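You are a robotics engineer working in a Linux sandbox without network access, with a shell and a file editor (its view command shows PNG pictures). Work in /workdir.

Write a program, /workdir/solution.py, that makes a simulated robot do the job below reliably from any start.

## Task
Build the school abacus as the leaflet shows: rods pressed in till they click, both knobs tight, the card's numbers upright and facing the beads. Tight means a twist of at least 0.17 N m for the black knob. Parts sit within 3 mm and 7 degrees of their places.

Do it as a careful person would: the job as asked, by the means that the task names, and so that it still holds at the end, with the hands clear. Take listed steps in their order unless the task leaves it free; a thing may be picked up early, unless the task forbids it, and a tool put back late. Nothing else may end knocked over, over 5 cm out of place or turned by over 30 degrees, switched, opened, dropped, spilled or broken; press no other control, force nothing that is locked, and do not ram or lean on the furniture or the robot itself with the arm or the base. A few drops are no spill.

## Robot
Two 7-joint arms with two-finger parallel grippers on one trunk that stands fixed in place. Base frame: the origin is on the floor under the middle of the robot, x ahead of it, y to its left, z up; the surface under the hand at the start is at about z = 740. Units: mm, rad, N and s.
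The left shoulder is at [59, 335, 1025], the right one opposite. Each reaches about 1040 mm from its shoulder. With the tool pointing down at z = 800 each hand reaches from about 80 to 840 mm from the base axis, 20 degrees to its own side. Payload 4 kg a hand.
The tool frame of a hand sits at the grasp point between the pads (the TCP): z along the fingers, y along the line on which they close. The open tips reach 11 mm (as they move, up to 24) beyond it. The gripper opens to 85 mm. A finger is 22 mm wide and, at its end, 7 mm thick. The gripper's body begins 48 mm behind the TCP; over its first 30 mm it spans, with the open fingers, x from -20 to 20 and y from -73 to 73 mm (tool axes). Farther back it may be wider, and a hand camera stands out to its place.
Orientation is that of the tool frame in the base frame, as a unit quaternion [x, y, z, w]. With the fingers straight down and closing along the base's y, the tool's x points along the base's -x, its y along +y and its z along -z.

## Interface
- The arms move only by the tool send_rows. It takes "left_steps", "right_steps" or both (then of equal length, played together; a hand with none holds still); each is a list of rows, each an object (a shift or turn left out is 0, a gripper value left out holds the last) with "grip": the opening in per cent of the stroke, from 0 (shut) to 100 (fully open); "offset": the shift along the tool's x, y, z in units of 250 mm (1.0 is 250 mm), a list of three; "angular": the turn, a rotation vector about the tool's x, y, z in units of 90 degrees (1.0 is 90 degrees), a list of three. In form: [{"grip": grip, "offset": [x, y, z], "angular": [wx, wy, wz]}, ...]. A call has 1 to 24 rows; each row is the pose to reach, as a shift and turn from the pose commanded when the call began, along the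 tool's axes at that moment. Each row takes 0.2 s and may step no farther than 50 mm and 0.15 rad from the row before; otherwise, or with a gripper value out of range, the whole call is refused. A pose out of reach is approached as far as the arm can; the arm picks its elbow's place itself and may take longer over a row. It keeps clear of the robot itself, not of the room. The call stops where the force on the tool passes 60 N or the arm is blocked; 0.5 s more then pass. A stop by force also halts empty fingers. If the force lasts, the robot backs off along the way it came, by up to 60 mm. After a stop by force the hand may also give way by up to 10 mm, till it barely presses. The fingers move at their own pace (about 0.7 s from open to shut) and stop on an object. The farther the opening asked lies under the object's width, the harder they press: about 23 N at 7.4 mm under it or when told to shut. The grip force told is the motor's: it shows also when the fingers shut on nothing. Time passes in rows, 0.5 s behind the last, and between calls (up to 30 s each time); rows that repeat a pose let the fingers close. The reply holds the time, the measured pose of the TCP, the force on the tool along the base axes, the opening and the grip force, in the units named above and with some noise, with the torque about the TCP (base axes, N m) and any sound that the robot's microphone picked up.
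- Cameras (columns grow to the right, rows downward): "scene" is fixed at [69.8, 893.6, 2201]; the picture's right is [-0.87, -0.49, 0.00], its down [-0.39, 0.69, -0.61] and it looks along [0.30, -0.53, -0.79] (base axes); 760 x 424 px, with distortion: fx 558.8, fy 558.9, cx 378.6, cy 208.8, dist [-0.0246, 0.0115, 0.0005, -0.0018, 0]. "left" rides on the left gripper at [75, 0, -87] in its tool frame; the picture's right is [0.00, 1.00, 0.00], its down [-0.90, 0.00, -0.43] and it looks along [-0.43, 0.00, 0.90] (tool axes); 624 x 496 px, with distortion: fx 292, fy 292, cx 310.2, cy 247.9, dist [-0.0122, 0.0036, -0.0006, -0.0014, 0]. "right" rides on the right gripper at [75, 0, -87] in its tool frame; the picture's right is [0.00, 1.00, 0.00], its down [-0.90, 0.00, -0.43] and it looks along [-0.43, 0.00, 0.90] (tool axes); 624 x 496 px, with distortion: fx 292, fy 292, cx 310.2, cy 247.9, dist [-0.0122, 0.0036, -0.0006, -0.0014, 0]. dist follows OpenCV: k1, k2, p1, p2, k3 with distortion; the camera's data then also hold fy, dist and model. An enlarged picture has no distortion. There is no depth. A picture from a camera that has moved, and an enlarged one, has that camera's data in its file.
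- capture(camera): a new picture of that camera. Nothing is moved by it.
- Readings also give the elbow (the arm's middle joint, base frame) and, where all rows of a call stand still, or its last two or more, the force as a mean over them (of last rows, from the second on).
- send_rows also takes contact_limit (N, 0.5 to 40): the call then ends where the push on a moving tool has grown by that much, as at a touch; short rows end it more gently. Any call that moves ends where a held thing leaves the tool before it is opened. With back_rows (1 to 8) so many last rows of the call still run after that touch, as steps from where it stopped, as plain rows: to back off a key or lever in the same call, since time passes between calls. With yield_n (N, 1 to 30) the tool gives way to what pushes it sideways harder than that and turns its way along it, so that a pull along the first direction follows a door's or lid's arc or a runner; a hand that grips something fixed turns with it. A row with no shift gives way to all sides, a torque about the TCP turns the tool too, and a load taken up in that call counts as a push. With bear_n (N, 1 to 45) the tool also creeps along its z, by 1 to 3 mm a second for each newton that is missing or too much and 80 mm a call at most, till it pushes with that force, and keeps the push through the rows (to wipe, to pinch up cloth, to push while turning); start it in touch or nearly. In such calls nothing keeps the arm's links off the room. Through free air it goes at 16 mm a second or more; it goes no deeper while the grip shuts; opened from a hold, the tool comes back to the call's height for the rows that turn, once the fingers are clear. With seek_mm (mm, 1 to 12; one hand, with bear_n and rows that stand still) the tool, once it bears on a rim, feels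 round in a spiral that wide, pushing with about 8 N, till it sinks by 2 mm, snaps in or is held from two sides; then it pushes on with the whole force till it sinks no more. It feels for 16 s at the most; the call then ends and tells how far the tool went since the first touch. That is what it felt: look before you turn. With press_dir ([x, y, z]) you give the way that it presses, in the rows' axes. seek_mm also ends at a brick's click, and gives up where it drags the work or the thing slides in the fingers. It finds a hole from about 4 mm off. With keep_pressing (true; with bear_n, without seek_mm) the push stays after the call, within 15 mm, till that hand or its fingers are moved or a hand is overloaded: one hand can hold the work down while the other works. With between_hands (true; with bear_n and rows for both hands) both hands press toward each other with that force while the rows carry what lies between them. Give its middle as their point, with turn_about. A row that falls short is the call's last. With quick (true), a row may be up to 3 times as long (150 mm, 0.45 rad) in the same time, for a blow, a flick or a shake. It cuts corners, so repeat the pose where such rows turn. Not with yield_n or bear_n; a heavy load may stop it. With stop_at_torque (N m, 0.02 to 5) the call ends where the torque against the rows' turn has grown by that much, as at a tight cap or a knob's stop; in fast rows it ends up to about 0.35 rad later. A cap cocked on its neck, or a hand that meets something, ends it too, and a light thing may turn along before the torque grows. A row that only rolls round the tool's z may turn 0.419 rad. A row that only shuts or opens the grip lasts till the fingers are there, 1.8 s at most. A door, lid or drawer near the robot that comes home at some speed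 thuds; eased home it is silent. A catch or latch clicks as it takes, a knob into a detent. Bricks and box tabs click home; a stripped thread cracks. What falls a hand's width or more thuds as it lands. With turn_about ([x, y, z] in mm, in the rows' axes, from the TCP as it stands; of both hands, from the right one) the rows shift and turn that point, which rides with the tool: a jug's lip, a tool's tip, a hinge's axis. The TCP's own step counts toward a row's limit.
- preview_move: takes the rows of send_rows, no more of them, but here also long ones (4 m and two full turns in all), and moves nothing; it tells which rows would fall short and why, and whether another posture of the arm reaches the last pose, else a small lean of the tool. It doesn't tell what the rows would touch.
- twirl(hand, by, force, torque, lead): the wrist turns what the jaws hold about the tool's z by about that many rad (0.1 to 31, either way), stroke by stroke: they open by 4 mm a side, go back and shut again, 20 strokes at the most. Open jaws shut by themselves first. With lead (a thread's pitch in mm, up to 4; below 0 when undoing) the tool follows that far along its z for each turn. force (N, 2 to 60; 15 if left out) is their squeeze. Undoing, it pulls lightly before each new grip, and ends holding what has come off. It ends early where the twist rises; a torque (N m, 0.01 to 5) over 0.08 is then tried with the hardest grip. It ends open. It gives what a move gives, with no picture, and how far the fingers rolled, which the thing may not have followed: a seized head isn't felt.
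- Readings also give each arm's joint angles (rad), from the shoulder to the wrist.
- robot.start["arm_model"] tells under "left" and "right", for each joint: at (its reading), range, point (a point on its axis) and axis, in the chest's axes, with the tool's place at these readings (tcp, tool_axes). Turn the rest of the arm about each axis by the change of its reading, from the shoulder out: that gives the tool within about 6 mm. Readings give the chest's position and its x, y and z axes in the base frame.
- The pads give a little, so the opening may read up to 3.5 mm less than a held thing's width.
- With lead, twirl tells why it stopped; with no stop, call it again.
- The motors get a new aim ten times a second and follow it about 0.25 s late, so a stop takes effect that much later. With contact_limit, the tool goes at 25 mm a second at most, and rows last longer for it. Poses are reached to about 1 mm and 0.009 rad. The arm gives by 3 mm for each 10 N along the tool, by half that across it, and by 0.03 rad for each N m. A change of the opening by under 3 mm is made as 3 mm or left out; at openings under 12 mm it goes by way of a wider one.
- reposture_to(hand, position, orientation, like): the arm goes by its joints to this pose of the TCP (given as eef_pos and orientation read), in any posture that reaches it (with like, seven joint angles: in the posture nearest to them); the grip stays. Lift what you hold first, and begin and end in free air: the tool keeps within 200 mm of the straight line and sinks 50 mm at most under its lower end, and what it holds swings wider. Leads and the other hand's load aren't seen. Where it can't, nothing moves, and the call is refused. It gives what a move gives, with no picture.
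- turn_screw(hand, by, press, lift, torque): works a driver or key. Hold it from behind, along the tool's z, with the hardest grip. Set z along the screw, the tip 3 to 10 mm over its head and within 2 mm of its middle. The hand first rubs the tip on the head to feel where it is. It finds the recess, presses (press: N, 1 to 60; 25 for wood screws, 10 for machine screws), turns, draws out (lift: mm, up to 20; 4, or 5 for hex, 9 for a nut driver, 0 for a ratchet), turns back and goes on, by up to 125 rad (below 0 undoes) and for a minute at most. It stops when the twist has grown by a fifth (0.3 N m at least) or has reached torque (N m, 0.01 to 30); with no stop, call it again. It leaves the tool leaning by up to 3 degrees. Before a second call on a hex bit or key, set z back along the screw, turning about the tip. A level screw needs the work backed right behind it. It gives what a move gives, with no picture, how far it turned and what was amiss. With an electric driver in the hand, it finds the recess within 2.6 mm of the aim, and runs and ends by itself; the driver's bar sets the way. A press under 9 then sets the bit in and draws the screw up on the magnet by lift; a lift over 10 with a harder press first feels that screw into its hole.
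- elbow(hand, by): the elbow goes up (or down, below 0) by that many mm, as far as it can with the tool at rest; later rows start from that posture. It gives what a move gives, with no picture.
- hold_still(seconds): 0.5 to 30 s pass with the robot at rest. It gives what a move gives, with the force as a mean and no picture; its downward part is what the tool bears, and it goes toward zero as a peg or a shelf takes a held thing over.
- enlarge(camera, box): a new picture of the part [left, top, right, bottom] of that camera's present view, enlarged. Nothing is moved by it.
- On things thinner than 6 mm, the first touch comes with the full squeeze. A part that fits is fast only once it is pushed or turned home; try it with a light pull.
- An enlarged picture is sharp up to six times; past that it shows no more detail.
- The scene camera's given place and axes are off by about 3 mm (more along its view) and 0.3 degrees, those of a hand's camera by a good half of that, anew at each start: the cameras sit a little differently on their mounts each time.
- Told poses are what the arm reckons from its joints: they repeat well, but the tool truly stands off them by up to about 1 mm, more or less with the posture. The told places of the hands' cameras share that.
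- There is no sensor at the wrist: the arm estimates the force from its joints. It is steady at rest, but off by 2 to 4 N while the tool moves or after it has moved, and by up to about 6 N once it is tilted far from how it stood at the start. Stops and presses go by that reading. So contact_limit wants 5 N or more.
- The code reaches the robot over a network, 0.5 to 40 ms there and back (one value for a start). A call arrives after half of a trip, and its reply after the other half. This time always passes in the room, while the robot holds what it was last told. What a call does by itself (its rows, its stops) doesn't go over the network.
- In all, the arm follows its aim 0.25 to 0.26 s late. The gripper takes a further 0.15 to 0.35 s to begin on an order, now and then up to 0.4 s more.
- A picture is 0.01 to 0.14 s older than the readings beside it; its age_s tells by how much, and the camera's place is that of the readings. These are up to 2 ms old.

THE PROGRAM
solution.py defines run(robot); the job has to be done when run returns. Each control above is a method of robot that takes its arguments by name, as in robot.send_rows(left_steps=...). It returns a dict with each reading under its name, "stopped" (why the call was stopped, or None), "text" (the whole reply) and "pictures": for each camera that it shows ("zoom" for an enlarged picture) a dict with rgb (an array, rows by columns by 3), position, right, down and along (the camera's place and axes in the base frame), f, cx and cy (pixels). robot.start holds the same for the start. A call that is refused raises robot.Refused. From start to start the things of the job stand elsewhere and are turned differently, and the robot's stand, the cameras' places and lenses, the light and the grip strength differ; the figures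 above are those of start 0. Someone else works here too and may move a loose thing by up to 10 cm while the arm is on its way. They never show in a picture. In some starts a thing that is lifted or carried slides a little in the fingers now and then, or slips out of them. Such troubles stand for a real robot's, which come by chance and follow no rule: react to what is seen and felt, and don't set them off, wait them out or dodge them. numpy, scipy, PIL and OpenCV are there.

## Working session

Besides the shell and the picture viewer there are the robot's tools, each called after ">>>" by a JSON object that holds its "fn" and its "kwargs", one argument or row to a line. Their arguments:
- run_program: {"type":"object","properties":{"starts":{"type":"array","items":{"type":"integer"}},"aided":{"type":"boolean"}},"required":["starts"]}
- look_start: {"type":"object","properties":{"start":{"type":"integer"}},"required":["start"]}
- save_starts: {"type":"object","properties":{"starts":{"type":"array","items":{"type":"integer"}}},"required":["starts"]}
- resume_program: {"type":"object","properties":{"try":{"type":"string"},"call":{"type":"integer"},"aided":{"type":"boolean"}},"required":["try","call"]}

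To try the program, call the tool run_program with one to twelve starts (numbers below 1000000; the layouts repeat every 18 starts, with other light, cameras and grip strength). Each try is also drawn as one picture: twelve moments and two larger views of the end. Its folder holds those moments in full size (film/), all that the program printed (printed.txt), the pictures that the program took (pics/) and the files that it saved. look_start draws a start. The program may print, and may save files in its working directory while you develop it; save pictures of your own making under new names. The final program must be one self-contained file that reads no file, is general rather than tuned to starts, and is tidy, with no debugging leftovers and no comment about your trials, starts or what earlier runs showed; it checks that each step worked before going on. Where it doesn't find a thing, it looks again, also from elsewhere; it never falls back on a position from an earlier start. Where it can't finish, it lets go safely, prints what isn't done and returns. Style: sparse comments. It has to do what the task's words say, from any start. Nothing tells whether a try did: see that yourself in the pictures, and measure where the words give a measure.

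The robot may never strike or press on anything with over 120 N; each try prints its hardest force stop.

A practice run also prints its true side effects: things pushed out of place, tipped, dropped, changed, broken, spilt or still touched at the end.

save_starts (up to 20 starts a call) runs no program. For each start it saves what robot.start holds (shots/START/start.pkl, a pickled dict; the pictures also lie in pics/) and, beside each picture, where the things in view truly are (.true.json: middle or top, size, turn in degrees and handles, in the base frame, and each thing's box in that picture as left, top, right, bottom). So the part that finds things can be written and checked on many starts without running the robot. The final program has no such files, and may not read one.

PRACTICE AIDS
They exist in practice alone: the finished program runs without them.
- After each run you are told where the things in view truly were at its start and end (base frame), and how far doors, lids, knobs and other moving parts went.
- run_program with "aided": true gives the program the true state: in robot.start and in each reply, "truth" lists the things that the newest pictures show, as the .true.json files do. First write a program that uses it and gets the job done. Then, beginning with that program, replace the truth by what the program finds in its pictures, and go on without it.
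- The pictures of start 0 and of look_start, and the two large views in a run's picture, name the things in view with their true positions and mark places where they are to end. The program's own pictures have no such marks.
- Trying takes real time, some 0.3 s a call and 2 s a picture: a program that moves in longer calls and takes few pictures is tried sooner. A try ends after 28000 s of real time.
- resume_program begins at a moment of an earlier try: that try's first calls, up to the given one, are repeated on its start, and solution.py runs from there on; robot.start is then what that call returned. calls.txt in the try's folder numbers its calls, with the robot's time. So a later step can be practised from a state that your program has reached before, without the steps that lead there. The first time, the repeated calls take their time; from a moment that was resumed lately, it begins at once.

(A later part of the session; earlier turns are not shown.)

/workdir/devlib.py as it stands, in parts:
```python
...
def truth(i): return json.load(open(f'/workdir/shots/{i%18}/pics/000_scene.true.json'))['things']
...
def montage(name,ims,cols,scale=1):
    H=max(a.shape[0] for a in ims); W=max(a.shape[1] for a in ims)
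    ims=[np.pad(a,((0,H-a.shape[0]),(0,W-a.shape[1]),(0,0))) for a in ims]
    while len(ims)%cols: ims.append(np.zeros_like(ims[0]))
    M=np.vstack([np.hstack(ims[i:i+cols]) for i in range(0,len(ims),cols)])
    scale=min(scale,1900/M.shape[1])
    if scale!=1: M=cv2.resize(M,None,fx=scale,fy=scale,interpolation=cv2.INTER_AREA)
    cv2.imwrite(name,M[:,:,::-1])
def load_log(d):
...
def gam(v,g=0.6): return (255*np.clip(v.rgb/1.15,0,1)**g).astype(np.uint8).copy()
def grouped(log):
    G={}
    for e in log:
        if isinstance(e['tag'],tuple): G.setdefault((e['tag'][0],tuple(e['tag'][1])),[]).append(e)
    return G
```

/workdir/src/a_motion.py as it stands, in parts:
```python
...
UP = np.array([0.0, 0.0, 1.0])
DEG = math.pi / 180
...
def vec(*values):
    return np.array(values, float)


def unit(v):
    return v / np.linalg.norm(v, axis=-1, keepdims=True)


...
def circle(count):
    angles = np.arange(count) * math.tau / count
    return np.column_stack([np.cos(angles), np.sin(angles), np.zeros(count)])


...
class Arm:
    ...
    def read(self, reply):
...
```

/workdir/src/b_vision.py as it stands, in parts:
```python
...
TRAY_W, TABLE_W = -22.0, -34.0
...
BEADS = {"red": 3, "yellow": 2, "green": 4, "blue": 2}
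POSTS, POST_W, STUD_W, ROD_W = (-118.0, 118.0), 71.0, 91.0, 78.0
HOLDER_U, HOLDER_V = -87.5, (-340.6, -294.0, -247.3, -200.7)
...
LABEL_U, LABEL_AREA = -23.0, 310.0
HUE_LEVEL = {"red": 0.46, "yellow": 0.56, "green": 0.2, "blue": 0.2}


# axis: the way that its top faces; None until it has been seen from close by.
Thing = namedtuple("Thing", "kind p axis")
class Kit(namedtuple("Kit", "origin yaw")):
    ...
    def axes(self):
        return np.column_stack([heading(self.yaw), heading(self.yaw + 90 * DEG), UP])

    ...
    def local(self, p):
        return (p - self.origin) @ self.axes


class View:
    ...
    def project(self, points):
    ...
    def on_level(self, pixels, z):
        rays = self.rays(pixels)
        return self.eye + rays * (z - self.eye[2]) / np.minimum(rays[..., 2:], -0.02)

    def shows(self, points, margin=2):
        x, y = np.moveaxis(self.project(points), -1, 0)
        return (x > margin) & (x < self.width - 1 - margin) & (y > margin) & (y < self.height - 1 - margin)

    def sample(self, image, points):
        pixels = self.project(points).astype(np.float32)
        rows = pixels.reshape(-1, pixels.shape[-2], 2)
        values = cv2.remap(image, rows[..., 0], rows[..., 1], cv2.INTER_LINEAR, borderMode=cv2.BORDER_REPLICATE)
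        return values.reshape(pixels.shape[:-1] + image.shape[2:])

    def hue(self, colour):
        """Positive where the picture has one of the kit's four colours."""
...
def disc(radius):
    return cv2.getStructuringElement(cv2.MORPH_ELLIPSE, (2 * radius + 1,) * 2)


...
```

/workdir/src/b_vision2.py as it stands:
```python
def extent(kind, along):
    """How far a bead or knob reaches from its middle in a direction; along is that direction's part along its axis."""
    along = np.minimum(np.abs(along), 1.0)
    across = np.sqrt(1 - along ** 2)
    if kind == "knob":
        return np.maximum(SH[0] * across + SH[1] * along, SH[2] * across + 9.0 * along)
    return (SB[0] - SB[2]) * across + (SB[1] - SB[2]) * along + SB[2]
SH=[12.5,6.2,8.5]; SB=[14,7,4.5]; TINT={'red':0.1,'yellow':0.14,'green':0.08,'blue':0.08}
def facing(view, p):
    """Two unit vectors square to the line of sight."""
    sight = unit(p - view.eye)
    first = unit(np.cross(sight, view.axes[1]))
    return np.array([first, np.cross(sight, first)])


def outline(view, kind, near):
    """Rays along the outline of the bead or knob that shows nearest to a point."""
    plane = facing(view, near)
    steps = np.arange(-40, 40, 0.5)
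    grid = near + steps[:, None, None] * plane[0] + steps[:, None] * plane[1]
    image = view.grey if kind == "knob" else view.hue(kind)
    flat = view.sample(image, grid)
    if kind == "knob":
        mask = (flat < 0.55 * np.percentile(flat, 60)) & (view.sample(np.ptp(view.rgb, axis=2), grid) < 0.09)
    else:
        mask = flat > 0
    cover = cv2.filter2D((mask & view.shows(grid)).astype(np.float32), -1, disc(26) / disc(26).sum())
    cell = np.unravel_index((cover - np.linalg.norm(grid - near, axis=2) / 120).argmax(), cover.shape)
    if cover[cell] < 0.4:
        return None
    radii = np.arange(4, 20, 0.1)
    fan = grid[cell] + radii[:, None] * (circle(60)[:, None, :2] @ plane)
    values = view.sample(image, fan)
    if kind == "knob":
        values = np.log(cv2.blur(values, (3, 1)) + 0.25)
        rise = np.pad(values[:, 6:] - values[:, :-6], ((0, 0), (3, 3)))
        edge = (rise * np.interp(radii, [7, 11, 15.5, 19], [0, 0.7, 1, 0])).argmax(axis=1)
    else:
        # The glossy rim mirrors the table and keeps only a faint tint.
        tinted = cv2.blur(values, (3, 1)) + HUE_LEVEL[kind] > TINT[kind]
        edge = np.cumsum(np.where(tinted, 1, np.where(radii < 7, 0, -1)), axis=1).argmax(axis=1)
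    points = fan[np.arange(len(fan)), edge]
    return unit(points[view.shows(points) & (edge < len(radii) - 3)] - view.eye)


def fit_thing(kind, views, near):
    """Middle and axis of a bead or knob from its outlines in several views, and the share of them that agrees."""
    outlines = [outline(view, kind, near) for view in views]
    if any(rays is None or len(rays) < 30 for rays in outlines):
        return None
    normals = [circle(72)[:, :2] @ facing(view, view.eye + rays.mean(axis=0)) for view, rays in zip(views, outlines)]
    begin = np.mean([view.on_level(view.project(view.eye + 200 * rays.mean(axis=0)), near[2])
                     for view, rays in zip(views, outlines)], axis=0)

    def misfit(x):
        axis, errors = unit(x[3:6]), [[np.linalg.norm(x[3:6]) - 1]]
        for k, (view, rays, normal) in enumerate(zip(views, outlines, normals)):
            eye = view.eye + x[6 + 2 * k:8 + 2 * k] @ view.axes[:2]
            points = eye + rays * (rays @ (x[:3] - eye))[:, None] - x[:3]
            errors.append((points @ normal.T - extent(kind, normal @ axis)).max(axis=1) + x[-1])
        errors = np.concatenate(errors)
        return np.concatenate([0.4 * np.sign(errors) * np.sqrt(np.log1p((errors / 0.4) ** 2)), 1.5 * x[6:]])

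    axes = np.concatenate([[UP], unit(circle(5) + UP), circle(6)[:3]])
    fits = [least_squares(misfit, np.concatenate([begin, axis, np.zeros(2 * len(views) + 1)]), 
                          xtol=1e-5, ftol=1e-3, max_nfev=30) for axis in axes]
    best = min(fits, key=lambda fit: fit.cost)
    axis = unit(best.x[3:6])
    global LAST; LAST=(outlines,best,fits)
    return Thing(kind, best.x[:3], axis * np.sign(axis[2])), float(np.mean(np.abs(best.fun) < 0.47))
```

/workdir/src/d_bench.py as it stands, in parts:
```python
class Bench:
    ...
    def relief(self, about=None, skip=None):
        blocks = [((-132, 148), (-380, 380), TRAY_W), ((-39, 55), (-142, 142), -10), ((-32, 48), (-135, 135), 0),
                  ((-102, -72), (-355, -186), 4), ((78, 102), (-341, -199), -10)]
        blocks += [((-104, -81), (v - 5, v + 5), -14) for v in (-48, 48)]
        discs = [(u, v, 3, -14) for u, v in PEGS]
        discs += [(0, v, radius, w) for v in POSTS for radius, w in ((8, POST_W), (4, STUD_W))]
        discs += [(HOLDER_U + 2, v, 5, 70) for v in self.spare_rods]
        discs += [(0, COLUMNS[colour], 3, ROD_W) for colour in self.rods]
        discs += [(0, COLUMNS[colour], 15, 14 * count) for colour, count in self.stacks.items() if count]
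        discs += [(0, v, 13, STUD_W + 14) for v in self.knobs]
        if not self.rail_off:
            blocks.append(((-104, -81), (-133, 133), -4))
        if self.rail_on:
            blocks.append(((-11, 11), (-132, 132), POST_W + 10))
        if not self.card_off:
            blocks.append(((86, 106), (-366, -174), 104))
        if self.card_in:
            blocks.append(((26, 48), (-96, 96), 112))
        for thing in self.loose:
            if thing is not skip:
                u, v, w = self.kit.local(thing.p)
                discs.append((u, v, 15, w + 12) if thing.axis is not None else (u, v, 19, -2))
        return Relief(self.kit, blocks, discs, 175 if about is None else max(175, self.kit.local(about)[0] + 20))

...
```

```bash
cd /workdir && python3 - <<'E'
s=open('src/b_vision2.py').read()
s=s[:s.index('def fit_thing')]+'''def softened(errors, scale):
    return scale * np.sign(errors) * np.sqrt(np.log1p((errors / scale) ** 2))


def bore_shows(view, p, axis):
    """How dark a knob's face is in the middle, against the ring round it; 1 if the face is turned away."""
    if axis @ unit(view.eye - p) < 0.3:
        return 1.0
    plane = np.linalg.svd(axis[None])[2][1:]
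    face = p + 9 * axis + np.concatenate([[[0, 0]], circle(6)[:, :2], 2 * circle(8)[:, :2]])[:, None] @ plane
    middle = view.sample(view.grey, face + 1.2 * circle(12)[:, :2] @ plane).mean(axis=1)
    ring = np.median(view.sample(view.grey, face + 6 * circle(24)[:, :2] @ plane), axis=1)
    return float(((middle + 0.01) / (ring + 0.01)).min())


def fit_thing(kind, views, near, kit):
    """A bead or knob from its outlines in several views; None unless they agree with its shape."""
    outlines = [outline(view, kind, near) for view in views]
    if any(rays is None or len(rays) < 30 for rays in outlines):
        return None
    normals = [circle(72)[:, :2] @ facing(view, view.eye + rays.mean(axis=0)) for view, rays in zip(views, outlines)]
    begin = np.mean([view.on_level(view.project(view.eye + 200 * rays.mean(axis=0)), near[2])
                     for view, rays in zip(views, outlines)], axis=0)

    def misses(x):
        errors = []
        for k, (view, rays, normal) in enumerate(zip(views, outlines, normals)):
            eye = view.eye + x[7 + 2 * k:9 + 2 * k] @ view.axes[:2]
            points = eye + rays * (rays @ (x[:3] - eye))[:, None] - x[:3]
            errors.append((points @ normal.T - extent(kind, normal @ unit(x[3:6]))).max(axis=1) + x[6] + 0.3)
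        return np.concatenate(errors)

    def misfit(x, floor):
        afloat = x[2] - extent(kind, unit(x[3:6])[2]) - floor
        return np.concatenate([softened(misses(x), 0.4), [np.linalg.norm(x[3:6]) - 1, softened(afloat, 3.0)],
                               [4 * x[6]], 1.5 * x[7:]])

    u, v, _ = kit.local(begin)
    outside = max(TRAY[0][0] - u, u - TRAY[0][1], abs(v) - TRAY[1][1])
    floors = [kit.origin[2] + w for w, likely in ((TRAY_W, outside < 6), (TABLE_W, outside > -6)) if likely]
    fits = [(least_squares(misfit, np.concatenate([begin, axis, np.zeros(1 + 2 * len(views))]), args=(floor,),
                           xtol=1e-5, ftol=1e-3, max_nfev=30), floor)
            for floor in floors for axis in [UP, *unit(circle(5) + UP), *circle(6)[:3]]]
    best, floor = min(fits, key=lambda fit: fit[0].cost - FLATB * (abs(unit(fit[0].x[3:6])[2]) > LEVEL))
    global LAST; LAST=(outlines,best,fits,np.mean(np.abs(misses(best.x)) < 0.7),unit(best.x[3:6]))
    if np.mean(np.abs(misses(best.x)) < 0.7) < 0.6:
        return None
    p, axis = best.x[:3], unit(best.x[3:6]) * np.sign(best.x[5])
    if axis[2] > LEVEL:
        p, axis = vec(p[0], p[1], floor + extent(kind, 1.0)), UP
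    if kind == "knob":
        above, below = (min(bore_shows(view, best.x[:3], way) for view in views) for way in (axis, -axis))
        LAST+=(above,below)
        axis = -axis if above < min(below, 0.55) else axis
    return Thing(kind, p, axis)
FLATB=0.7
LEVEL=math.cos(16*DEG)
TRAY=((-132,148),(-380,380))
'''
open('src/b_vision2.py','w').write(s)
E
cat > t_fit.py <<'E'
from devlib import *
import time, devlib
want=sys.argv[2]; ims=[]; errs=[]
for d in sorted(glob.glob(sys.argv[1])):
    s=int(d.split('start')[1]); log=load_log(d)
    for (kind,p),es in grouped(log).items():
        if (kind=='knob')!=(want=='knob'): continue
        p=np.array(p); views=[e['view'] for e in es]; t0=time.time(); devlib.LAST=None
        t=fit_thing(kind,views,p,es[0]['kit'])
        if t is None: print(s,kind,'none',es[0]['kit'].local(p).round(),devlib.LAST and devlib.LAST[3]); continue
        ol,best,fits,q,ax=devlib.LAST[:5]
        tilt=np.degrees(np.arccos(t.axis[2]))
        T=[x for x in truth(s) if kind in x['name']]
        ex=str(np.array(devlib.LAST[5:])); odd=True
        if T:
            x=min(T,key=lambda x:np.linalg.norm(t.p-x['centre'])); ex=f"err {t.p-x['centre']} true tilt {x['tilt']}"; errs.append(t.p-x['centre'])
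            odd=abs(tilt-min(x['tilt'],180-x['tilt']))>6 or np.abs(errs[-1]).max()>2 or q<0.85
        if odd: print(s,kind,es[0]['kit'].local(t.p).round(1),'tilt %.0f raw %.0f az %.0f q %.2f shrink %.2f'%(tilt,np.degrees(np.arccos(abs(ax[2]))),np.degrees(np.arctan2(t.axis[1],t.axis[0])),q,best.x[6]),ex,'%.1fs'%(time.time()-t0))
        if odd:
            for v,rays in zip(views,ol):
                im=gam(v)
                for px in v.project(v.eye+200*rays): cv2.circle(im,tuple(px.round().astype(int).tolist()),3,(255,0,255),-1)
                a,b=v.project(np.array([t.p,t.p+20*t.axis])).round().astype(int).tolist(); cv2.line(im,a,b,(0,255,255),2)
                ims.append(cv2.resize(im[60:440,110:510],None,fx=.5,fy=.5,interpolation=cv2.INTER_AREA))
if errs: print(len(errs),np.mean(errs,0),np.std(errs,0))
if ims: montage('tmp/a.png',ims,9 if want=='knob' else 8)
E
python3 t_fit.py 'runs/015*' bead;python3 t_fit.py 'runs/015*' knob
```

```text
29 blue [-161.7   80.8  -27. ] tilt 0 raw 2 az 0 q 1.00 shrink 0.19 err [-2.09  0.25 -0.71] true tilt 0 0.8s
44 [-0.27 -0.41  0.18] [0.8  0.66 0.57]
29 knob [  -6.1 -417.3  -25. ] tilt 180 raw 6 az -180 q 0.62 shrink 0.02 [0.02 1.  ] 0.9s
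29 knob [-172.6 -270.7  -25. ] tilt 180 raw 3 az -180 q 0.76 shrink 0.09 [0.02 1.  ] 0.6s
29 knob none [ 122. -234.  -20.] None
31 knob [  38.4 -361.7  -13. ] tilt 0 raw 0 az 0 q 0.75 shrink 0.12 [0.9 1. ] 1.1s
31 knob [-164.4 -292.1  -25. ] tilt 0 raw 1 az 0 q 0.79 shrink 0.11 [0.94 1.  ] 1.3s
32 knob [  56.4 -294.7  -13. ] tilt 0 raw 0 az 0 q 0.63 shrink 0.04 [0.92 1.  ] 1.5s
32 knob [-164.6 -338.5  -25. ] tilt 0 raw 0 az 0 q 0.72 shrink 0.13 [0.94 1.  ] 1.1s
34 knob none [  64. -320.  -20.] 0.5388888888888889
34 knob none [-140. -314.  -20.] 0.5666666666666667
34 knob none [ 124. -250.  -20.] None
```

View /workdir/tmp/a.png

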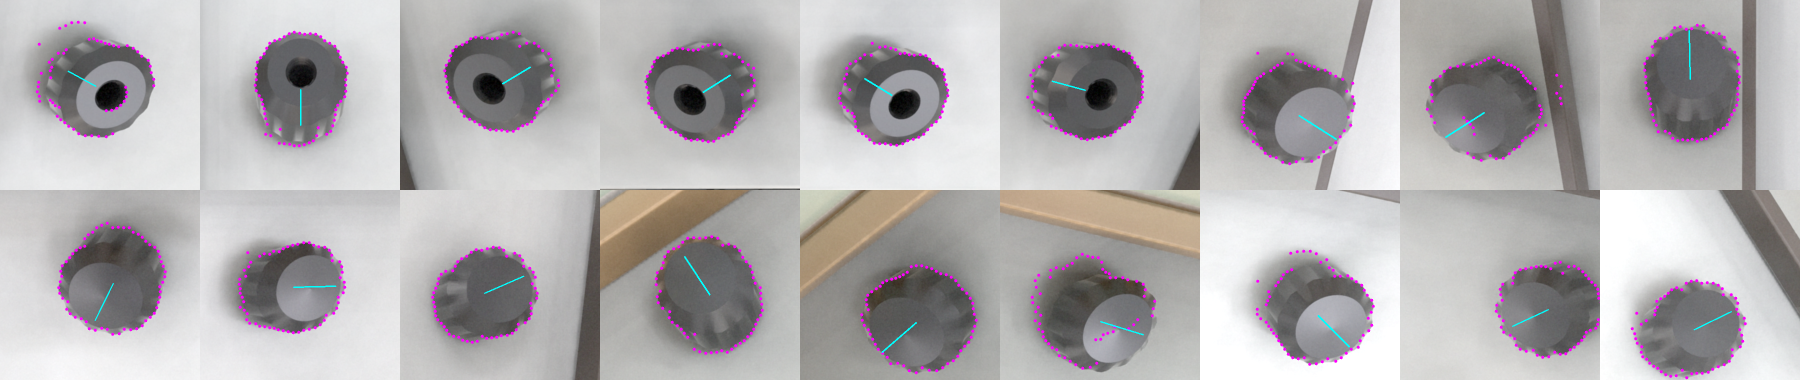

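```bash
cd /workdir && python3 - <<'E'
s=open('src/b_vision2.py').read()
s=s.replace('''        values = np.log(cv2.blur(values, (3, 1)) + 0.25)
        rise = np.pad(values[:, 6:] - values[:, :-6], ((0, 0), (3, 3)))
        edge = (rise * np.interp(radii, [7, 11, 15.5, 19], [0, 0.7, 1, 0])).argmax(axis=1)
''','''        # The outline is a sharp rise; the shadow beside it is a soft one.
        rise = np.gradient(np.log(values + KP[0]), axis=1)
        rise = cv2.GaussianBlur(rise, (0, 1), KP[1]) - KP[2] * cv2.blur(rise, (31, 1))
        edge = (rise * np.interp(radii, [7, 11, 15.5, 19], [0, KP[3], 1, 0.3])).argmax(axis=1)
''')
s+="KP=[0.25,1.5,1.0,0.7]\n"
open('src/b_vision2.py','w').write(s)
E
cat > t_knob.py <<'E'
from devlib import *
import devlib
D=[]
for d in sorted(glob.glob('runs/015*')):
    for (kind,p),es in grouped(load_log(d)).items():
        if kind=='knob' and es[0]['kit'].local(np.array(p))[0]<100: D.append((np.array(p),[e['view'] for e in es],es[0]['kit']))
def ev():
    qs=[];c=[];ti=[]
    for p,views,kit in D:
        fit_thing('knob',views,p,kit); L=devlib.LAST; qs.append(L[3]); c.append(L[1].cost); ti.append(np.degrees(np.arccos(abs(L[4][2]))))
    return np.round(qs,2),round(np.mean(c),2),np.round(ti)
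for kp in ([.25,1.5,1,.7],[.25,1,1,.4],[1,1,1,.4],[1,1,1,.25],[1,1.5,0.5,.4]):
    KP[:]=kp; print(kp,*ev())
KP[:]=[1,1,1,.4]
for sh in ([12.2,6.2,8.5],[12.5,5.2,8.5],[12.2,5.2,8.5],[12.2,7,8.5],[12.2,6.2,9.5],[12.5,4.5,9.2]):
    SH[:]=sh; print(sh,*ev())
E
python3 t_knob.py
```

```text
[0.25, 1.5, 1, 0.7] [0.7  0.76 0.68 0.77 0.68 0.74 0.54 0.57] 18.53 [ 5.  2.  0.  0.  0.  0.  1. 12.]
[0.25, 1, 1, 0.4] [0.72 0.79 0.67 0.79 0.65 0.74 0.53 0.59] 18.89 [ 5.  6.  0.  0.  0.  0.  0. 12.]
[1, 1, 1, 0.4] [0.73 0.79 0.68 0.8  0.66 0.74 0.51 0.56] 19.33 [ 5.  2.  0.  0.  0.  2.  0. 12.]
[1, 1, 1, 0.25] [0.71 0.8  0.63 0.81 0.67 0.72 0.48 0.56] 20.6 [ 1.  2.  0.  0.  0.  2.  0. 12.]
[1, 1.5, 0.5, 0.4] [0.68 0.75 0.68 0.8  0.69 0.73 0.53 0.56] 19.84 [ 1.  2.  0.  0.  0.  0.  0. 11.]
[12.2, 6.2, 8.5] [0.71 0.78 0.67 0.81 0.63 0.72 0.51 0.57] 19.75 [ 6.  1.  0.  1.  1.  0.  1. 12.]
[12.5, 5.2, 8.5] [0.69 0.79 0.71 0.81 0.67 0.76 0.61 0.59] 18.83 [ 3.  1.  0.  0.  0.  0.  0. 15.]
[12.2, 5.2, 8.5] [0.72 0.82 0.72 0.81 0.66 0.75 0.59 0.58] 19.96 [ 4.  2.  0.  0.  0.  0.  1. 12.]
[12.2, 7, 8.5] [0.73 0.75 0.61 0.77 0.63 0.69 0.5  0.53] 20.77 [ 6.  3.  0.  3.  1.  0.  1. 12.]
[12.2, 6.2, 9.5] [0.71 0.78 0.67 0.79 0.63 0.72 0.51 0.57] 19.73 [ 6.  1.  0.  1.  1.  0.  0. 11.]
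[12.5, 4.5, 9.2] [0.7  0.81 0.72 0.8  0.71 0.75 0.61 0.59] 19.67 [ 1.  1.  0.  0.  2.  0.  0. 14.]
```

```bash
cd /workdir && cat > t_ov.py <<'E'
from devlib import *
import devlib
KP[:]=[.25,1.5,1,.7]; SH[:]=[12.5,5.2,8.5]
ims=[]
for d,idx,vs in (('runs/015_start29',1,[0,1]),('runs/015_start31',1,[1,2]),('runs/015_start34',1,[0,1,2]),('runs/015_start34',0,[0])):
    G=[(k,es) for k,es in grouped(load_log(d)).items() if k[0]=='knob']
    (kind,p),es=G[idx]; views=[e['view'] for e in es]
    fit_thing('knob',views,np.array(p),es[0]['kit']); x=devlib.LAST[1].x; c=x[:3]; ax=unit(x[3:6]); ax*=np.sign(ax[2])
    print(es[0]['kit'].local(c),ax,[round(f.cost,1) for f,_ in devlib.LAST[2]],[round(np.degrees(np.arccos(abs(unit(f.x[3:6])[2])))) for f,_ in devlib.LAST[2]])
    pl=np.linalg.svd(ax[None])[2][1:]
    for k in vs:
        v=views[k]; im=gam(v,0.5); m=v.project(c).round().astype(int)
        im=cv2.resize(im,None,fx=1.5,fy=1.5,interpolation=cv2.INTER_CUBIC)
        for r,h,col in ((8.5,9,(255,0,0)),(12.5,5.2,(0,255,0)),(12.5,-5.2,(0,0,255))):
            for q in v.project(c+h*ax+r*circle(40)[:,:2]@pl): cv2.circle(im,tuple(((q+.5)*1.5).round().astype(int).tolist()),1,col,-1)
        m=(m*1.5).astype(int); ims.append(im[max(0,m[1]-210):m[1]+210,max(0,m[0]-210):m[0]+210])
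montage('tmp/a.png',ims,4)
E
python3 t_ov.py
```

```text
[-172.6  -270.69  -24.77] [-0.01  0.01  1.  ] [np.float64(11.7), np.float64(20.0), np.float64(18.7), np.float64(19.7), np.float64(19.3), np.float64(18.9), np.float64(23.3), np.float64(23.4), np.float64(22.5)] [1, 40, 41, 38, 32, 41, 79, 79, 74]
[-164.43 -292.18  -25.83] [-0.  0.  1.] [np.float64(13.0), np.float64(13.0), np.float64(24.2), np.float64(23.8), np.float64(20.8), np.float64(23.4), np.float64(28.8), np.float64(27.2), np.float64(22.4)] [0, 0, 32, 47, 38, 41, 78, 78, 44]
[-143.09 -317.5   -23.23] [ 0.03 -0.23  0.97] [np.float64(22.1), np.float64(25.6), np.float64(24.4), np.float64(24.5), np.float64(23.9), np.float64(22.5), np.float64(32.4), np.float64(31.0), np.float64(28.6)] [13, 27, 28, 33, 39, 19, 80, 84, 76]
[  60.08 -320.14  -14.16] [ 0. -0.  1.] [np.float64(29.0), np.float64(26.5), np.float64(26.5), np.float64(26.5), np.float64(33.3), np.float64(34.3), np.float64(34.1), np.float64(34.5), np.float64(36.1)] [0, 0, 0, 0, 37, 40, 56, 62, 83]
```

View /workdir/tmp/a.png

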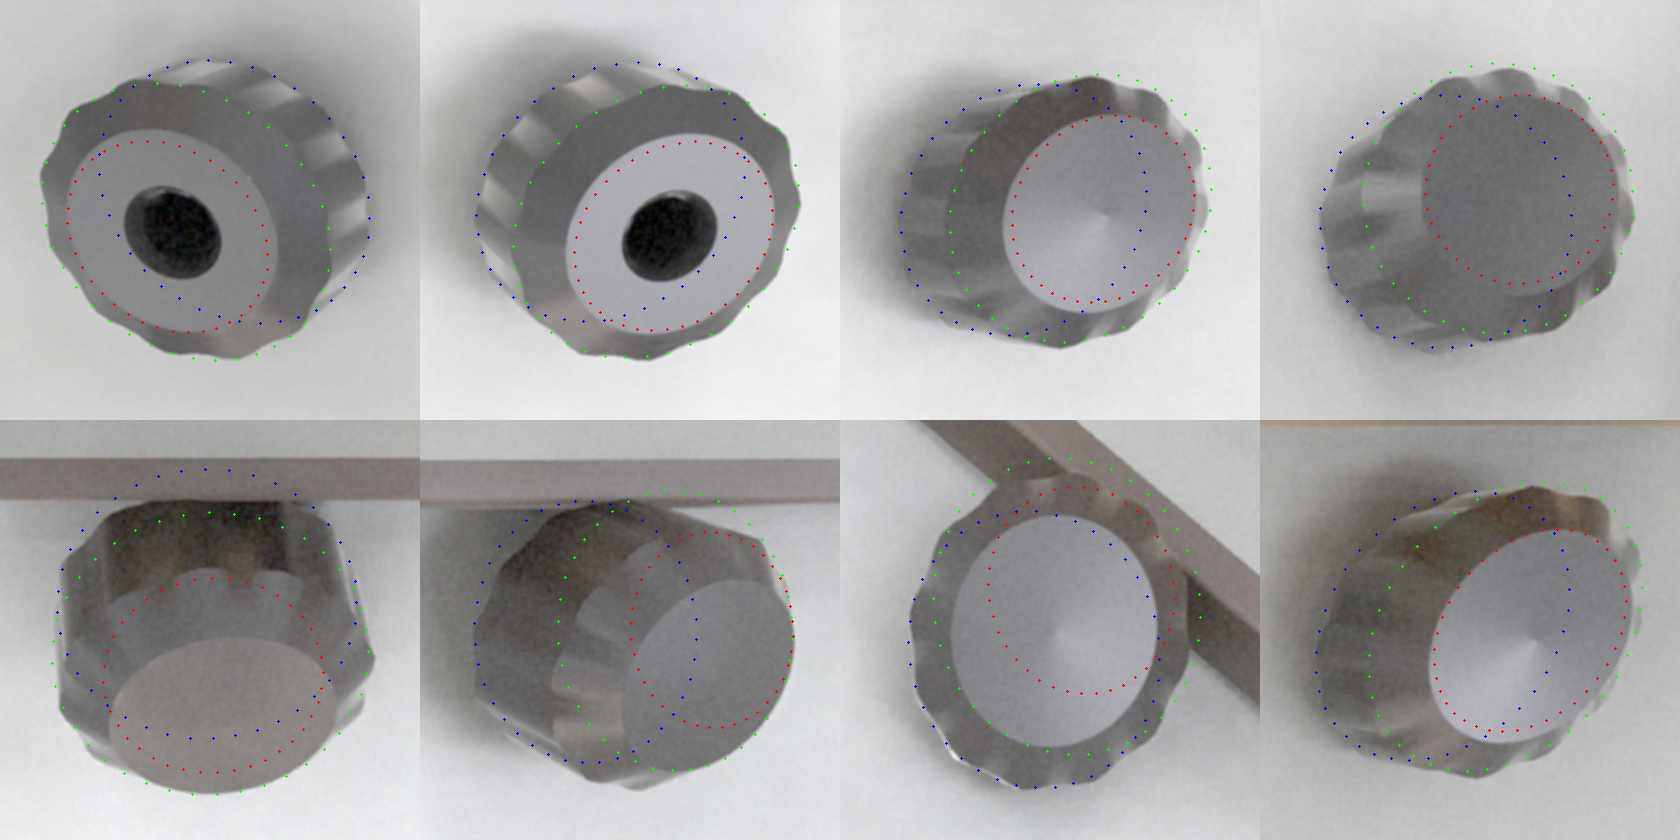

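```bash
cd /workdir && cat > src/b_vision3.py <<'E'


def knob_match(view, shade, p, axis, blur):
    """For each guess of a knob's middle and axis: how well its outline and face lie on edges in the picture."""
    plane = facing(view, p.mean(axis=0))
    normal = circle(32)[:, :2] @ plane
    along = (axis @ normal.T)[..., None]
    across = unit(normal - along * axis[:, None] + 1e-9)
    steep = np.abs(along) > 0.66
    rim = p[:, None] + np.where(steep, 9.0, 12.3) * across + np.sign(along) * np.where(steep, 9, 5.2) * axis[:, None]
    rise = view.sample(shade, rim + blur * normal) - view.sample(shade, rim - blur * normal)
    toward = (axis * unit(view.eye - p)).sum(axis=1, keepdims=True)
    first = unit(np.cross(axis, plane[0] + 0.01 * plane[1]))
    spokes = circle(24)[:, :2] @ np.stack([first, np.cross(axis, first)], axis=1)
    face = (p + 8.7 * np.sign(toward) * axis)[:, None]
    step = view.sample(shade, face + (9 + blur) * spokes) - view.sample(shade, face + (9 - blur) * spokes)
    return np.clip(rise, -0.2, 0.5).mean(axis=1) + FW[0] * np.minimum(np.abs(step), 0.25).mean(axis=1)
FW=[1.0]


def fit_knob(views, near, kit):
    rng = np.random.default_rng(0)
    outlines = [outline(view, "knob", near) for view in views]
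    if any(rays is None or len(rays) < 30 for rays in outlines):
        return None
    begin = np.mean([view.on_level(view.project(view.eye + 200 * rays.mean(axis=0)), near[2])
                     for view, rays in zip(views, outlines)], axis=0)
    u, v, _ = kit.local(begin)
    outside = max(TRAY[0][0] - u, u - TRAY[0][1], abs(v) - TRAY[1][1])
    floors = [kit.origin[2] + w for w, likely in ((TRAY_W, outside < 6), (TABLE_W, outside > -6)) if likely]
    shades = [np.log(view.grey + 0.15) for view in views]
    results = []
    for floor, start in product(floors, [UP, *unit(circle(6) + UP), *circle(8)[:4]]):
        x, spread = np.concatenate([begin[:2], [0], start]), vec(2.5, 2.5, 0.5, 0.25, 0.25, 0.25)
        x = x + spread * rng.standard_normal((150, 6))
        for blur in (2.0, 1.5, 1.1, 0.8, 0.6, 0.5, 0.5):
            axis = unit(x[:, 3:])
            p = np.column_stack([x[:, :2], floor + extent("knob", axis[:, 2]) + x[:, 2]])
            score = np.mean([knob_match(v, s, p, axis, blur) for v, s in zip(views, shades)], axis=0) - 0.01 * x[:, 2] ** 2
            order = np.argsort(-score)
            spread = spread * 0.68
            x = x[order[:15]].repeat(10, axis=0) + spread * rng.standard_normal((150, 6)) * (np.arange(150) % 10 > 0)[:, None]
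        results.append((score[order[0]], p[order[0]], axis[order[0]]))
    return results
E
cat > t_ov.py <<'E'
from devlib import *
import devlib,time
ims=[]
for d in sorted(glob.glob('runs/015*')):
  for (kind,p),es in grouped(load_log(d)).items():
    if kind!='knob': continue
    views=[e['view'] for e in es]; t0=time.time()
    R=fit_knob(views,np.array(p),es[0]['kit'])
    if R is None: continue
    R.sort(key=lambda r:-r[0]); sc,c,ax=R[0]; ax=ax*np.sign(ax[2])
    print(es[0]['kit'].local(c),ax,[(round(float(r[0]),2),round(np.degrees(np.arccos(abs(r[2][2]))))) for r in R[:9]],round(time.time()-t0,1))
    pl=np.linalg.svd(ax[None])[2][1:]
    for k in range(3):
        v=views[k]; im=gam(v,0.5); m=v.project(c).round().astype(int)
        for r,h,col in ((9,8.7,(255,0,0)),(12.3,5.2,(0,255,0)),(12.3,-5.2,(0,0,255))):
            for q in v.project(c+h*ax+r*circle(40)[:,:2]@pl): cv2.circle(im,tuple(q.round().astype(int).tolist()),1,col,-1)
        ims.append(im[max(0,m[1]-140):m[1]+140,max(0,m[0]-140):m[0]+140])
montage('tmp/a.png',ims[-12:],6)
E
python3 t_ov.py
```

```text
[  -5.98 -417.79  -24.6 ] [-0.08  0.04  1.  ] [(0.4, 5), (0.4, 3), (0.4, 3), (0.4, 5), (0.39, 1), (0.37, 31), (0.37, 5), (0.36, 33), (0.35, 33)] 1.6
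[-172.72 -270.82  -24.78] [ 0.01 -0.    1.  ] [(0.48, 0), (0.48, 2), (0.48, 2), (0.48, 2), (0.47, 2), (0.47, 3), (0.47, 1), (0.44, 2), (0.35, 35)] 1.6
[  38.4 -361.9  -14.5] [0.01 0.02 1.  ] [(0.38, 1), (0.37, 1), (0.35, 1), (0.34, 2), (0.34, 2), (0.3, 6), (0.29, 3), (0.28, 5), (0.23, 18)] 1.6
[-164.3  -292.25  -25.96] [-0.01  0.    1.  ] [(0.47, 0), (0.46, 1), (0.46, 1), (0.45, 2), (0.45, 1), (0.43, 2), (0.41, 1), (0.37, 2), (0.32, 11)] 1.7
[  56.02 -295.19  -13.43] [ 0.   -0.01  1.  ] [(0.38, 1), (0.38, 1), (0.38, 0), (0.38, 2), (0.37, 1), (0.35, 4), (0.31, 10), (0.26, 87), (0.26, 83)] 1.6
[-164.72 -338.53  -26.02] [ 0.   -0.01  1.  ] [(0.46, 1), (0.44, 3), (0.43, 1), (0.42, 1), (0.41, 0), (0.41, 1), (0.39, 3), (0.39, 2), (0.26, 46)] 1.6
[  59.82 -320.57  -13.67] [0.02 0.04 1.  ] [(0.4, 3), (0.39, 4), (0.39, 1), (0.38, 1), (0.37, 4), (0.37, 2), (0.37, 1), (0.31, 89), (0.29, 86)] 1.6
[-144.15 -317.52  -23.13] [-0.29 -0.26  0.92] [(0.55, 23), (0.54, 25), (0.52, 24), (0.52, 27), (0.44, 25), (0.43, 25), (0.41, 32), (0.41, 21), (0.39, 32)] 1.6
```

View /workdir/tmp/a.png

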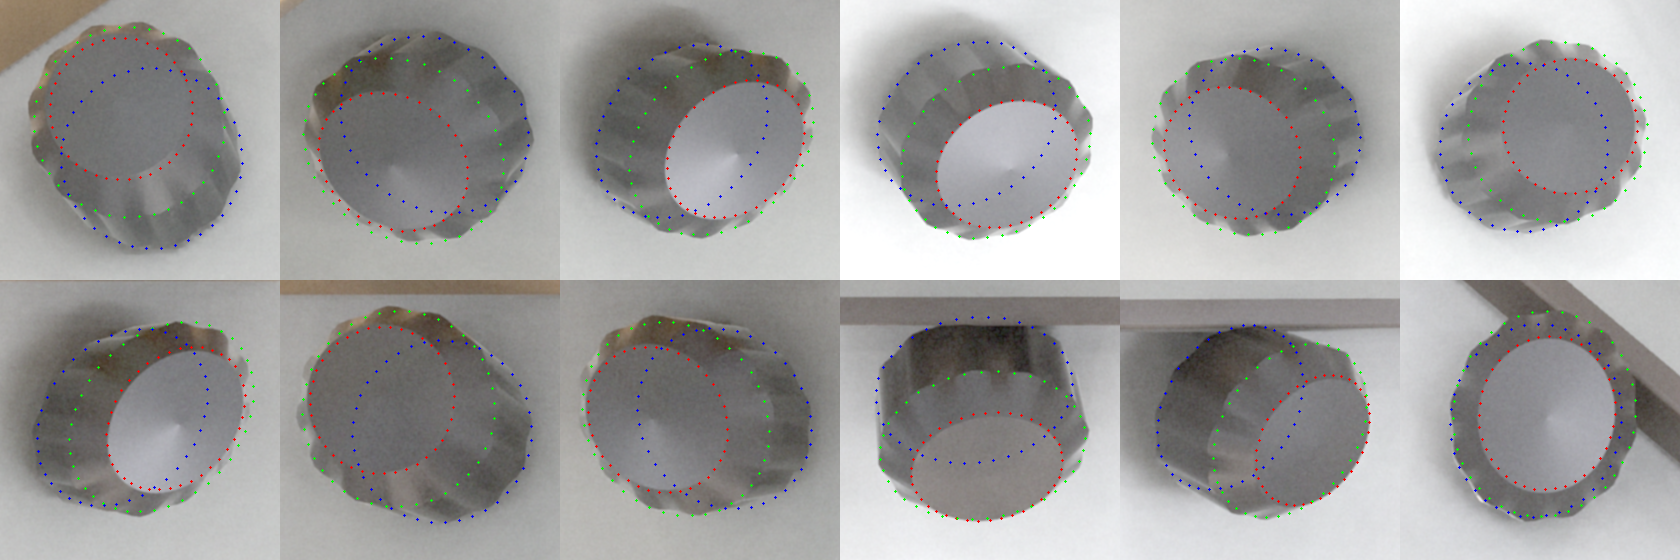

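```bash
cd /workdir && mkdir -p old && mv src/b_vision2.py src/b_vision3.py old/ && python3 - <<'E'
s=open('src/b_vision.py').read()
s=s.replace('''POSTS, POST_W''','''TRAY = (-132, 148), (-380, 380)
POSTS, POST_W''',1)
s=s.replace('''# axis: the way''','''# A round part: radius and height of its corners and their rounding; radius and height of a ring on its face.
Shape = namedtuple("Shape", "corners rounding ring width")
KNOB = Shape(((12.3, 5.2), (9.0, 9.0)), 0.0, (9.0, 8.7), 25.0)
BEAD = Shape(((9.3, 2.5),), 4.5, (5.3, 6.9), 28.0)
LEVEL = math.cos(13 * DEG)

# axis: the way''')
s=s.replace("HUE_LEVEL = {",'''TINT = {"red": 0.1, "yellow": 0.14, "green": 0.08, "blue": 0.08}
HUE_LEVEL = {''')
open('src/b_vision.py','w').write(s)
s=open('src/d_bench.py').read()
s=s.replace("((-132, 148), (-380, 380), TRAY_W)","(*TRAY, TRAY_W)")
open('src/d_bench.py','w').write(s)
E
cat > src/b_vision2.py <<'E'


def shape_of(kind):
    return KNOB if kind == "knob" else BEAD


def extent(kind, along):
    """How far a part reaches from its middle in a direction; along is that direction's share along its axis."""
    shape, along = shape_of(kind), np.minimum(np.abs(along), 1.0)
    return np.max([r * np.sqrt(1 - along ** 2) + h * along for r, h in shape.corners], axis=0) + shape.rounding


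def square_to(direction):
    return np.linalg.svd(direction[None])[2][1:]


def nearest_blob(view, kind, near):
    """Where the line of sight to the part that shows nearest to a point meets that point's level."""
    plane = square_to(near - view.eye)
    steps = np.arange(-40, 40, 0.5)
    grid = near + steps[:, None, None] * plane[0] + steps[:, None] * plane[1]
    if kind == "knob":
        grey = view.sample(view.grey, grid)
        mask = (grey < 0.6 * np.percentile(grey, 60)) & (view.sample(np.ptp(view.rgb, axis=2), grid) < 0.09)
    else:
        mask = view.sample(view.hue(kind), grid) > 0
    cover = cv2.filter2D((mask & view.shows(grid)).astype(np.float32), -1, disc(26) / disc(26).sum())
    cell = np.unravel_index((cover - np.linalg.norm(grid - near, axis=2) / 120).argmax(), cover.shape)
    return view.on_level(view.project(grid[cell]), near[2]) if cover[cell] > 0.3 else None


def edge_images(view, kind):
    """One image that rises across the part's outline, and one that shows the ring on its face."""
    shade = np.log(view.grey + 0.15)
    if kind == "knob":
        return shade, shade
    # A bead's glossy rim mirrors the table and keeps only a faint tint.
    tint = cv2.blur(view.hue(kind), (3, 3)) + HUE_LEVEL[kind]
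    return -0.5 * np.clip(tint / (2 * TINT[kind]), 0, 1), shade


def match(view, images, kind, p, axis, blur):
    """For each guess of a part's middle and axis: how well its outline and its ring lie on edges."""
    shape = shape_of(kind)
    plane = square_to(p.mean(axis=0) - view.eye)
    normal = circle(32)[:, :2] @ plane
    along = axis @ normal.T
    across = unit(normal - along[..., None] * axis[:, None] + 1e-9)
    corners = np.array(shape.corners)
    corner = corners[(np.stack([np.sqrt(np.abs(1 - along ** 2)), np.abs(along)], axis=-1) @ corners.T).argmax(axis=-1)]
    rim = (p[:, None] + corner[..., :1] * across + shape.rounding * normal
           + corner[..., 1:] * np.sign(along)[..., None] * axis[:, None])
    rise = view.sample(images[0], rim + blur * normal) - view.sample(images[0], rim - blur * normal)
    radius, height = shape.ring
    face = p + height * np.sign((axis * (view.eye - p)).sum(axis=1, keepdims=True)) * axis
    first = unit(np.cross(axis, plane[0] + 0.01 * plane[1]))
    spokes = circle(24)[:, :2] @ np.stack([first, np.cross(axis, first)], axis=1)
    outer, inner = (view.sample(images[1], face[:, None] + (radius + way) * spokes) for way in (blur, -blur))
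    return np.clip(rise, -0.2, 0.5).mean(axis=1) + RW[kind=="knob"]*np.minimum(np.abs(outer - inner), 0.25).mean(axis=1)
RW=[0.6,1.0]


def bore_shade(view, p, axis):
    """How dark a knob's face is in the middle against the ring round it; 1 if the face is turned away."""
    if axis @ unit(view.eye - p) < 0.3:
        return 1.0
    plane = square_to(axis)
    face = p + 9 * axis + np.concatenate([[[0, 0]], 1.2 * circle(6)[:, :2]])[:, None] @ plane
    middle = view.sample(view.grey, face + 1.2 * circle(12)[:, :2] @ plane).mean(axis=1)
    ring = np.median(view.sample(view.grey, face + 6 * circle(24)[:, :2] @ plane), axis=1)
    return float(((middle + 0.01) / (ring + 0.01)).min())


def fit_thing(kind, views, near, kit):
    """A bead or knob at rest near a point, from views of several sides; None unless its shape fits."""
    middles = [nearest_blob(view, kind, near) for view in views]
    if any(middle is None for middle in middles):
        return None
    begin = np.mean(middles, axis=0)
    u, v, _ = kit.local(begin)
    outside = max(TRAY[0][0] - u, u - TRAY[0][1], abs(v) - TRAY[1][1])
    floors = [kit.origin[2] + w for w, likely in ((TRAY_W, outside < 6), (TABLE_W, outside > -6)) if likely]
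    images = [edge_images(view, kind) for view in views]
    rng, fits = np.random.default_rng(0), []
    for floor, axis in product(floors, [UP, UP, *unit(circle(6) + UP), *circle(8)[:4]]):
        best, spread = np.tile(np.concatenate([begin[:2], [0], axis]), (15, 1)), vec(2.5, 2.5, 0.6, 0.25, 0.25, 0.25)
        for blur in (2.0, 1.5, 1.1, 0.8, 0.6, 0.5, 0.5, 0.5):
            x = np.concatenate([best, best.repeat(9, axis=0) + spread * rng.standard_normal((135, 6))])
            axes = unit(x[:, 3:])
            p = np.column_stack([x[:, :2], floor + extent(kind, axes[:, 2]) + x[:, 2]])
            score = np.mean([match(*seen, kind, p, axes, blur) for seen in zip(views, images)], axis=0)
            order = np.argsort(0.008 * x[:, 2] ** 2 - score)
            best, spread = x[order[:15]], 0.7 * spread
        fits.append((score[order[0]] - 0.008 * best[0, 2] ** 2, p[order[0]], axes[order[0]], floor))
    score, p, axis, floor = max(fits, key=lambda fit: fit[0] + 0.02 * (abs(fit[2][2]) > LEVEL))
    global LAST; LAST=(score,p,axis,fits,[min(bore_shade(view, p, way*np.sign(axis[2])) for view in views) for way in (axis, -axis)])
    if score < 0.24:
        return None
    axis = axis * np.sign(axis[2])
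    if kind == "knob":
        above, below = (min(bore_shade(view, p, way) for view in views) for way in (axis, -axis))
        axis = -axis if above < min(below, 0.55) else axis
    if abs(axis[2]) > LEVEL:
        p, axis = vec(p[0], p[1], floor + extent(kind, 1.0)), UP * np.sign(axis[2])
    return Thing(kind, p, axis)
E
cat > t_fit.py <<'E'
from devlib import *
import time, devlib
want=sys.argv[2]; ims=[]; errs=[]; sc=[]; raws=[]
for d in sorted(glob.glob(sys.argv[1])):
    s=int(d.split('start')[1]); log=load_log(d)
    for (kind,p),es in grouped(log).items():
        if (kind=='knob')!=(want=='knob'): continue
        p=np.array(p); views=[e['view'] for e in es]; t0=time.time(); devlib.LAST=None
        t=fit_thing(kind,views,p,es[0]['kit'])
        if t is None: print(s,kind,'none',es[0]['kit'].local(p).round(),devlib.LAST and devlib.LAST[0]); continue
        q,pp,ax,fits,bore=devlib.LAST; sc.append(q)
        tilt=np.degrees(np.arccos(t.axis[2])); raw=np.degrees(np.arccos(abs(ax[2])))
        T=[x for x in truth(s) if kind in x['name']]
        ex=str(np.array(bore)); odd=True
        if T:
            x=min(T,key=lambda x:np.linalg.norm(t.p-x['centre'])); ex=f"err {t.p-x['centre']} true tilt {x['tilt']}"; errs.append(t.p-x['centre'])
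            odd=tilt>0 or x['tilt']%180>0 or np.abs(errs[-1]).max()>2 or q<0.4 or raw>8
        if odd: print(s,kind,es[0]['kit'].local(t.p).round(1),'tilt %.0f raw %.0f az %.0f q %.2f'%(tilt,raw,np.degrees(np.arctan2(t.axis[1],t.axis[0])),q),ex,'%.1fs'%(time.time()-t0))
if errs: print(len(errs),np.mean(errs,0),np.std(errs,0),np.percentile(sc,[0,50,100]))
E
python3 t_fit.py 'runs/015*' bead;python3 t_fit.py 'runs/015*' knob
```

```text
29 green [111.9 146.8 -15. ] tilt 0 raw 0 az 0 q 0.38 err [-2.06  0.39 -0.71] true tilt 0 1.3s
29 blue [-161.7   81.   -27. ] tilt 0 raw 4 az 0 q 0.42 err [-2.06  0.41 -0.71] true tilt 0 1.3s
29 yellow [-146.9  285.8  -20.2] tilt 88 raw 88 az -174 q 0.29 err [-0.91  0.12  0.12] true tilt 90 1.3s
29 green [-121.4  398.9  -27. ] tilt 0 raw 2 az 0 q 0.34 err [-1.57 -0.96 -0.71] true tilt 0 1.2s
29 blue [-74.3 309.9 -15. ] tilt 0 raw 1 az 0 q 0.37 err [-2.09 -1.23 -0.71] true tilt 0 1.3s
29 green [189.4 312.9 -27. ] tilt 0 raw 6 az 0 q 0.40 err [-0.36 -1.03 -0.71] true tilt 0 1.2s
31 blue [-140.6  101.5  -21.5] tilt 47 raw 47 az -178 q 0.50 err [ 0.03 -0.79 -0.26] true tilt 47 1.3s
31 green [162.9  15.6 -20.9] tilt 89 raw 89 az -157 q 0.49 err [-0.35 -0.27  0.32] true tilt 90 1.2s
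32 yellow [-147.3    2.5  -20.9] tilt 88 raw 88 az -168 q 0.48 err [-0.47  0.05  0.61] true tilt 90 1.3s
32 green [156.1  72.2 -20.8] tilt 53 raw 53 az 1 q 0.51 err [-0.86 -0.86  0.73] true tilt 53 1.2s
44 [-0.3  -0.4   0.16] [0.86 0.61 0.5 ] [0.29 0.52 0.62]
29 knob [  -6.2 -417.8  -25. ] tilt 180 raw 4 az -180 q 0.41 [0.03 1.  ] 2.1s
29 knob [-172.7 -270.8  -25. ] tilt 180 raw 1 az -180 q 0.49 [0.03 1.  ] 2.1s
29 knob none [ 122. -234.  -20.] None
31 knob [  38.6 -361.5  -13. ] tilt 0 raw 0 az 0 q 0.39 [0.89 1.  ] 2.1s
31 knob [-164.4 -292.4  -25. ] tilt 0 raw 1 az 0 q 0.47 [0.94 1.  ] 2.0s
32 knob [  56.  -295.3  -13. ] tilt 0 raw 1 az 0 q 0.39 [0.9 1. ] 2.1s
32 knob [-164.8 -338.5  -25. ] tilt 0 raw 1 az 0 q 0.47 [0.93 1.  ] 2.0s
34 knob [  59.9 -320.1  -13. ] tilt 0 raw 1 az 0 q 0.41 [0.91 1.  ] 2.1s
34 knob [-144.2 -317.3  -23. ] tilt 25 raw 25 az -140 q 0.56 [0.94 1.  ] 2.0s
34 knob none [ 124. -250.  -20.] None
```

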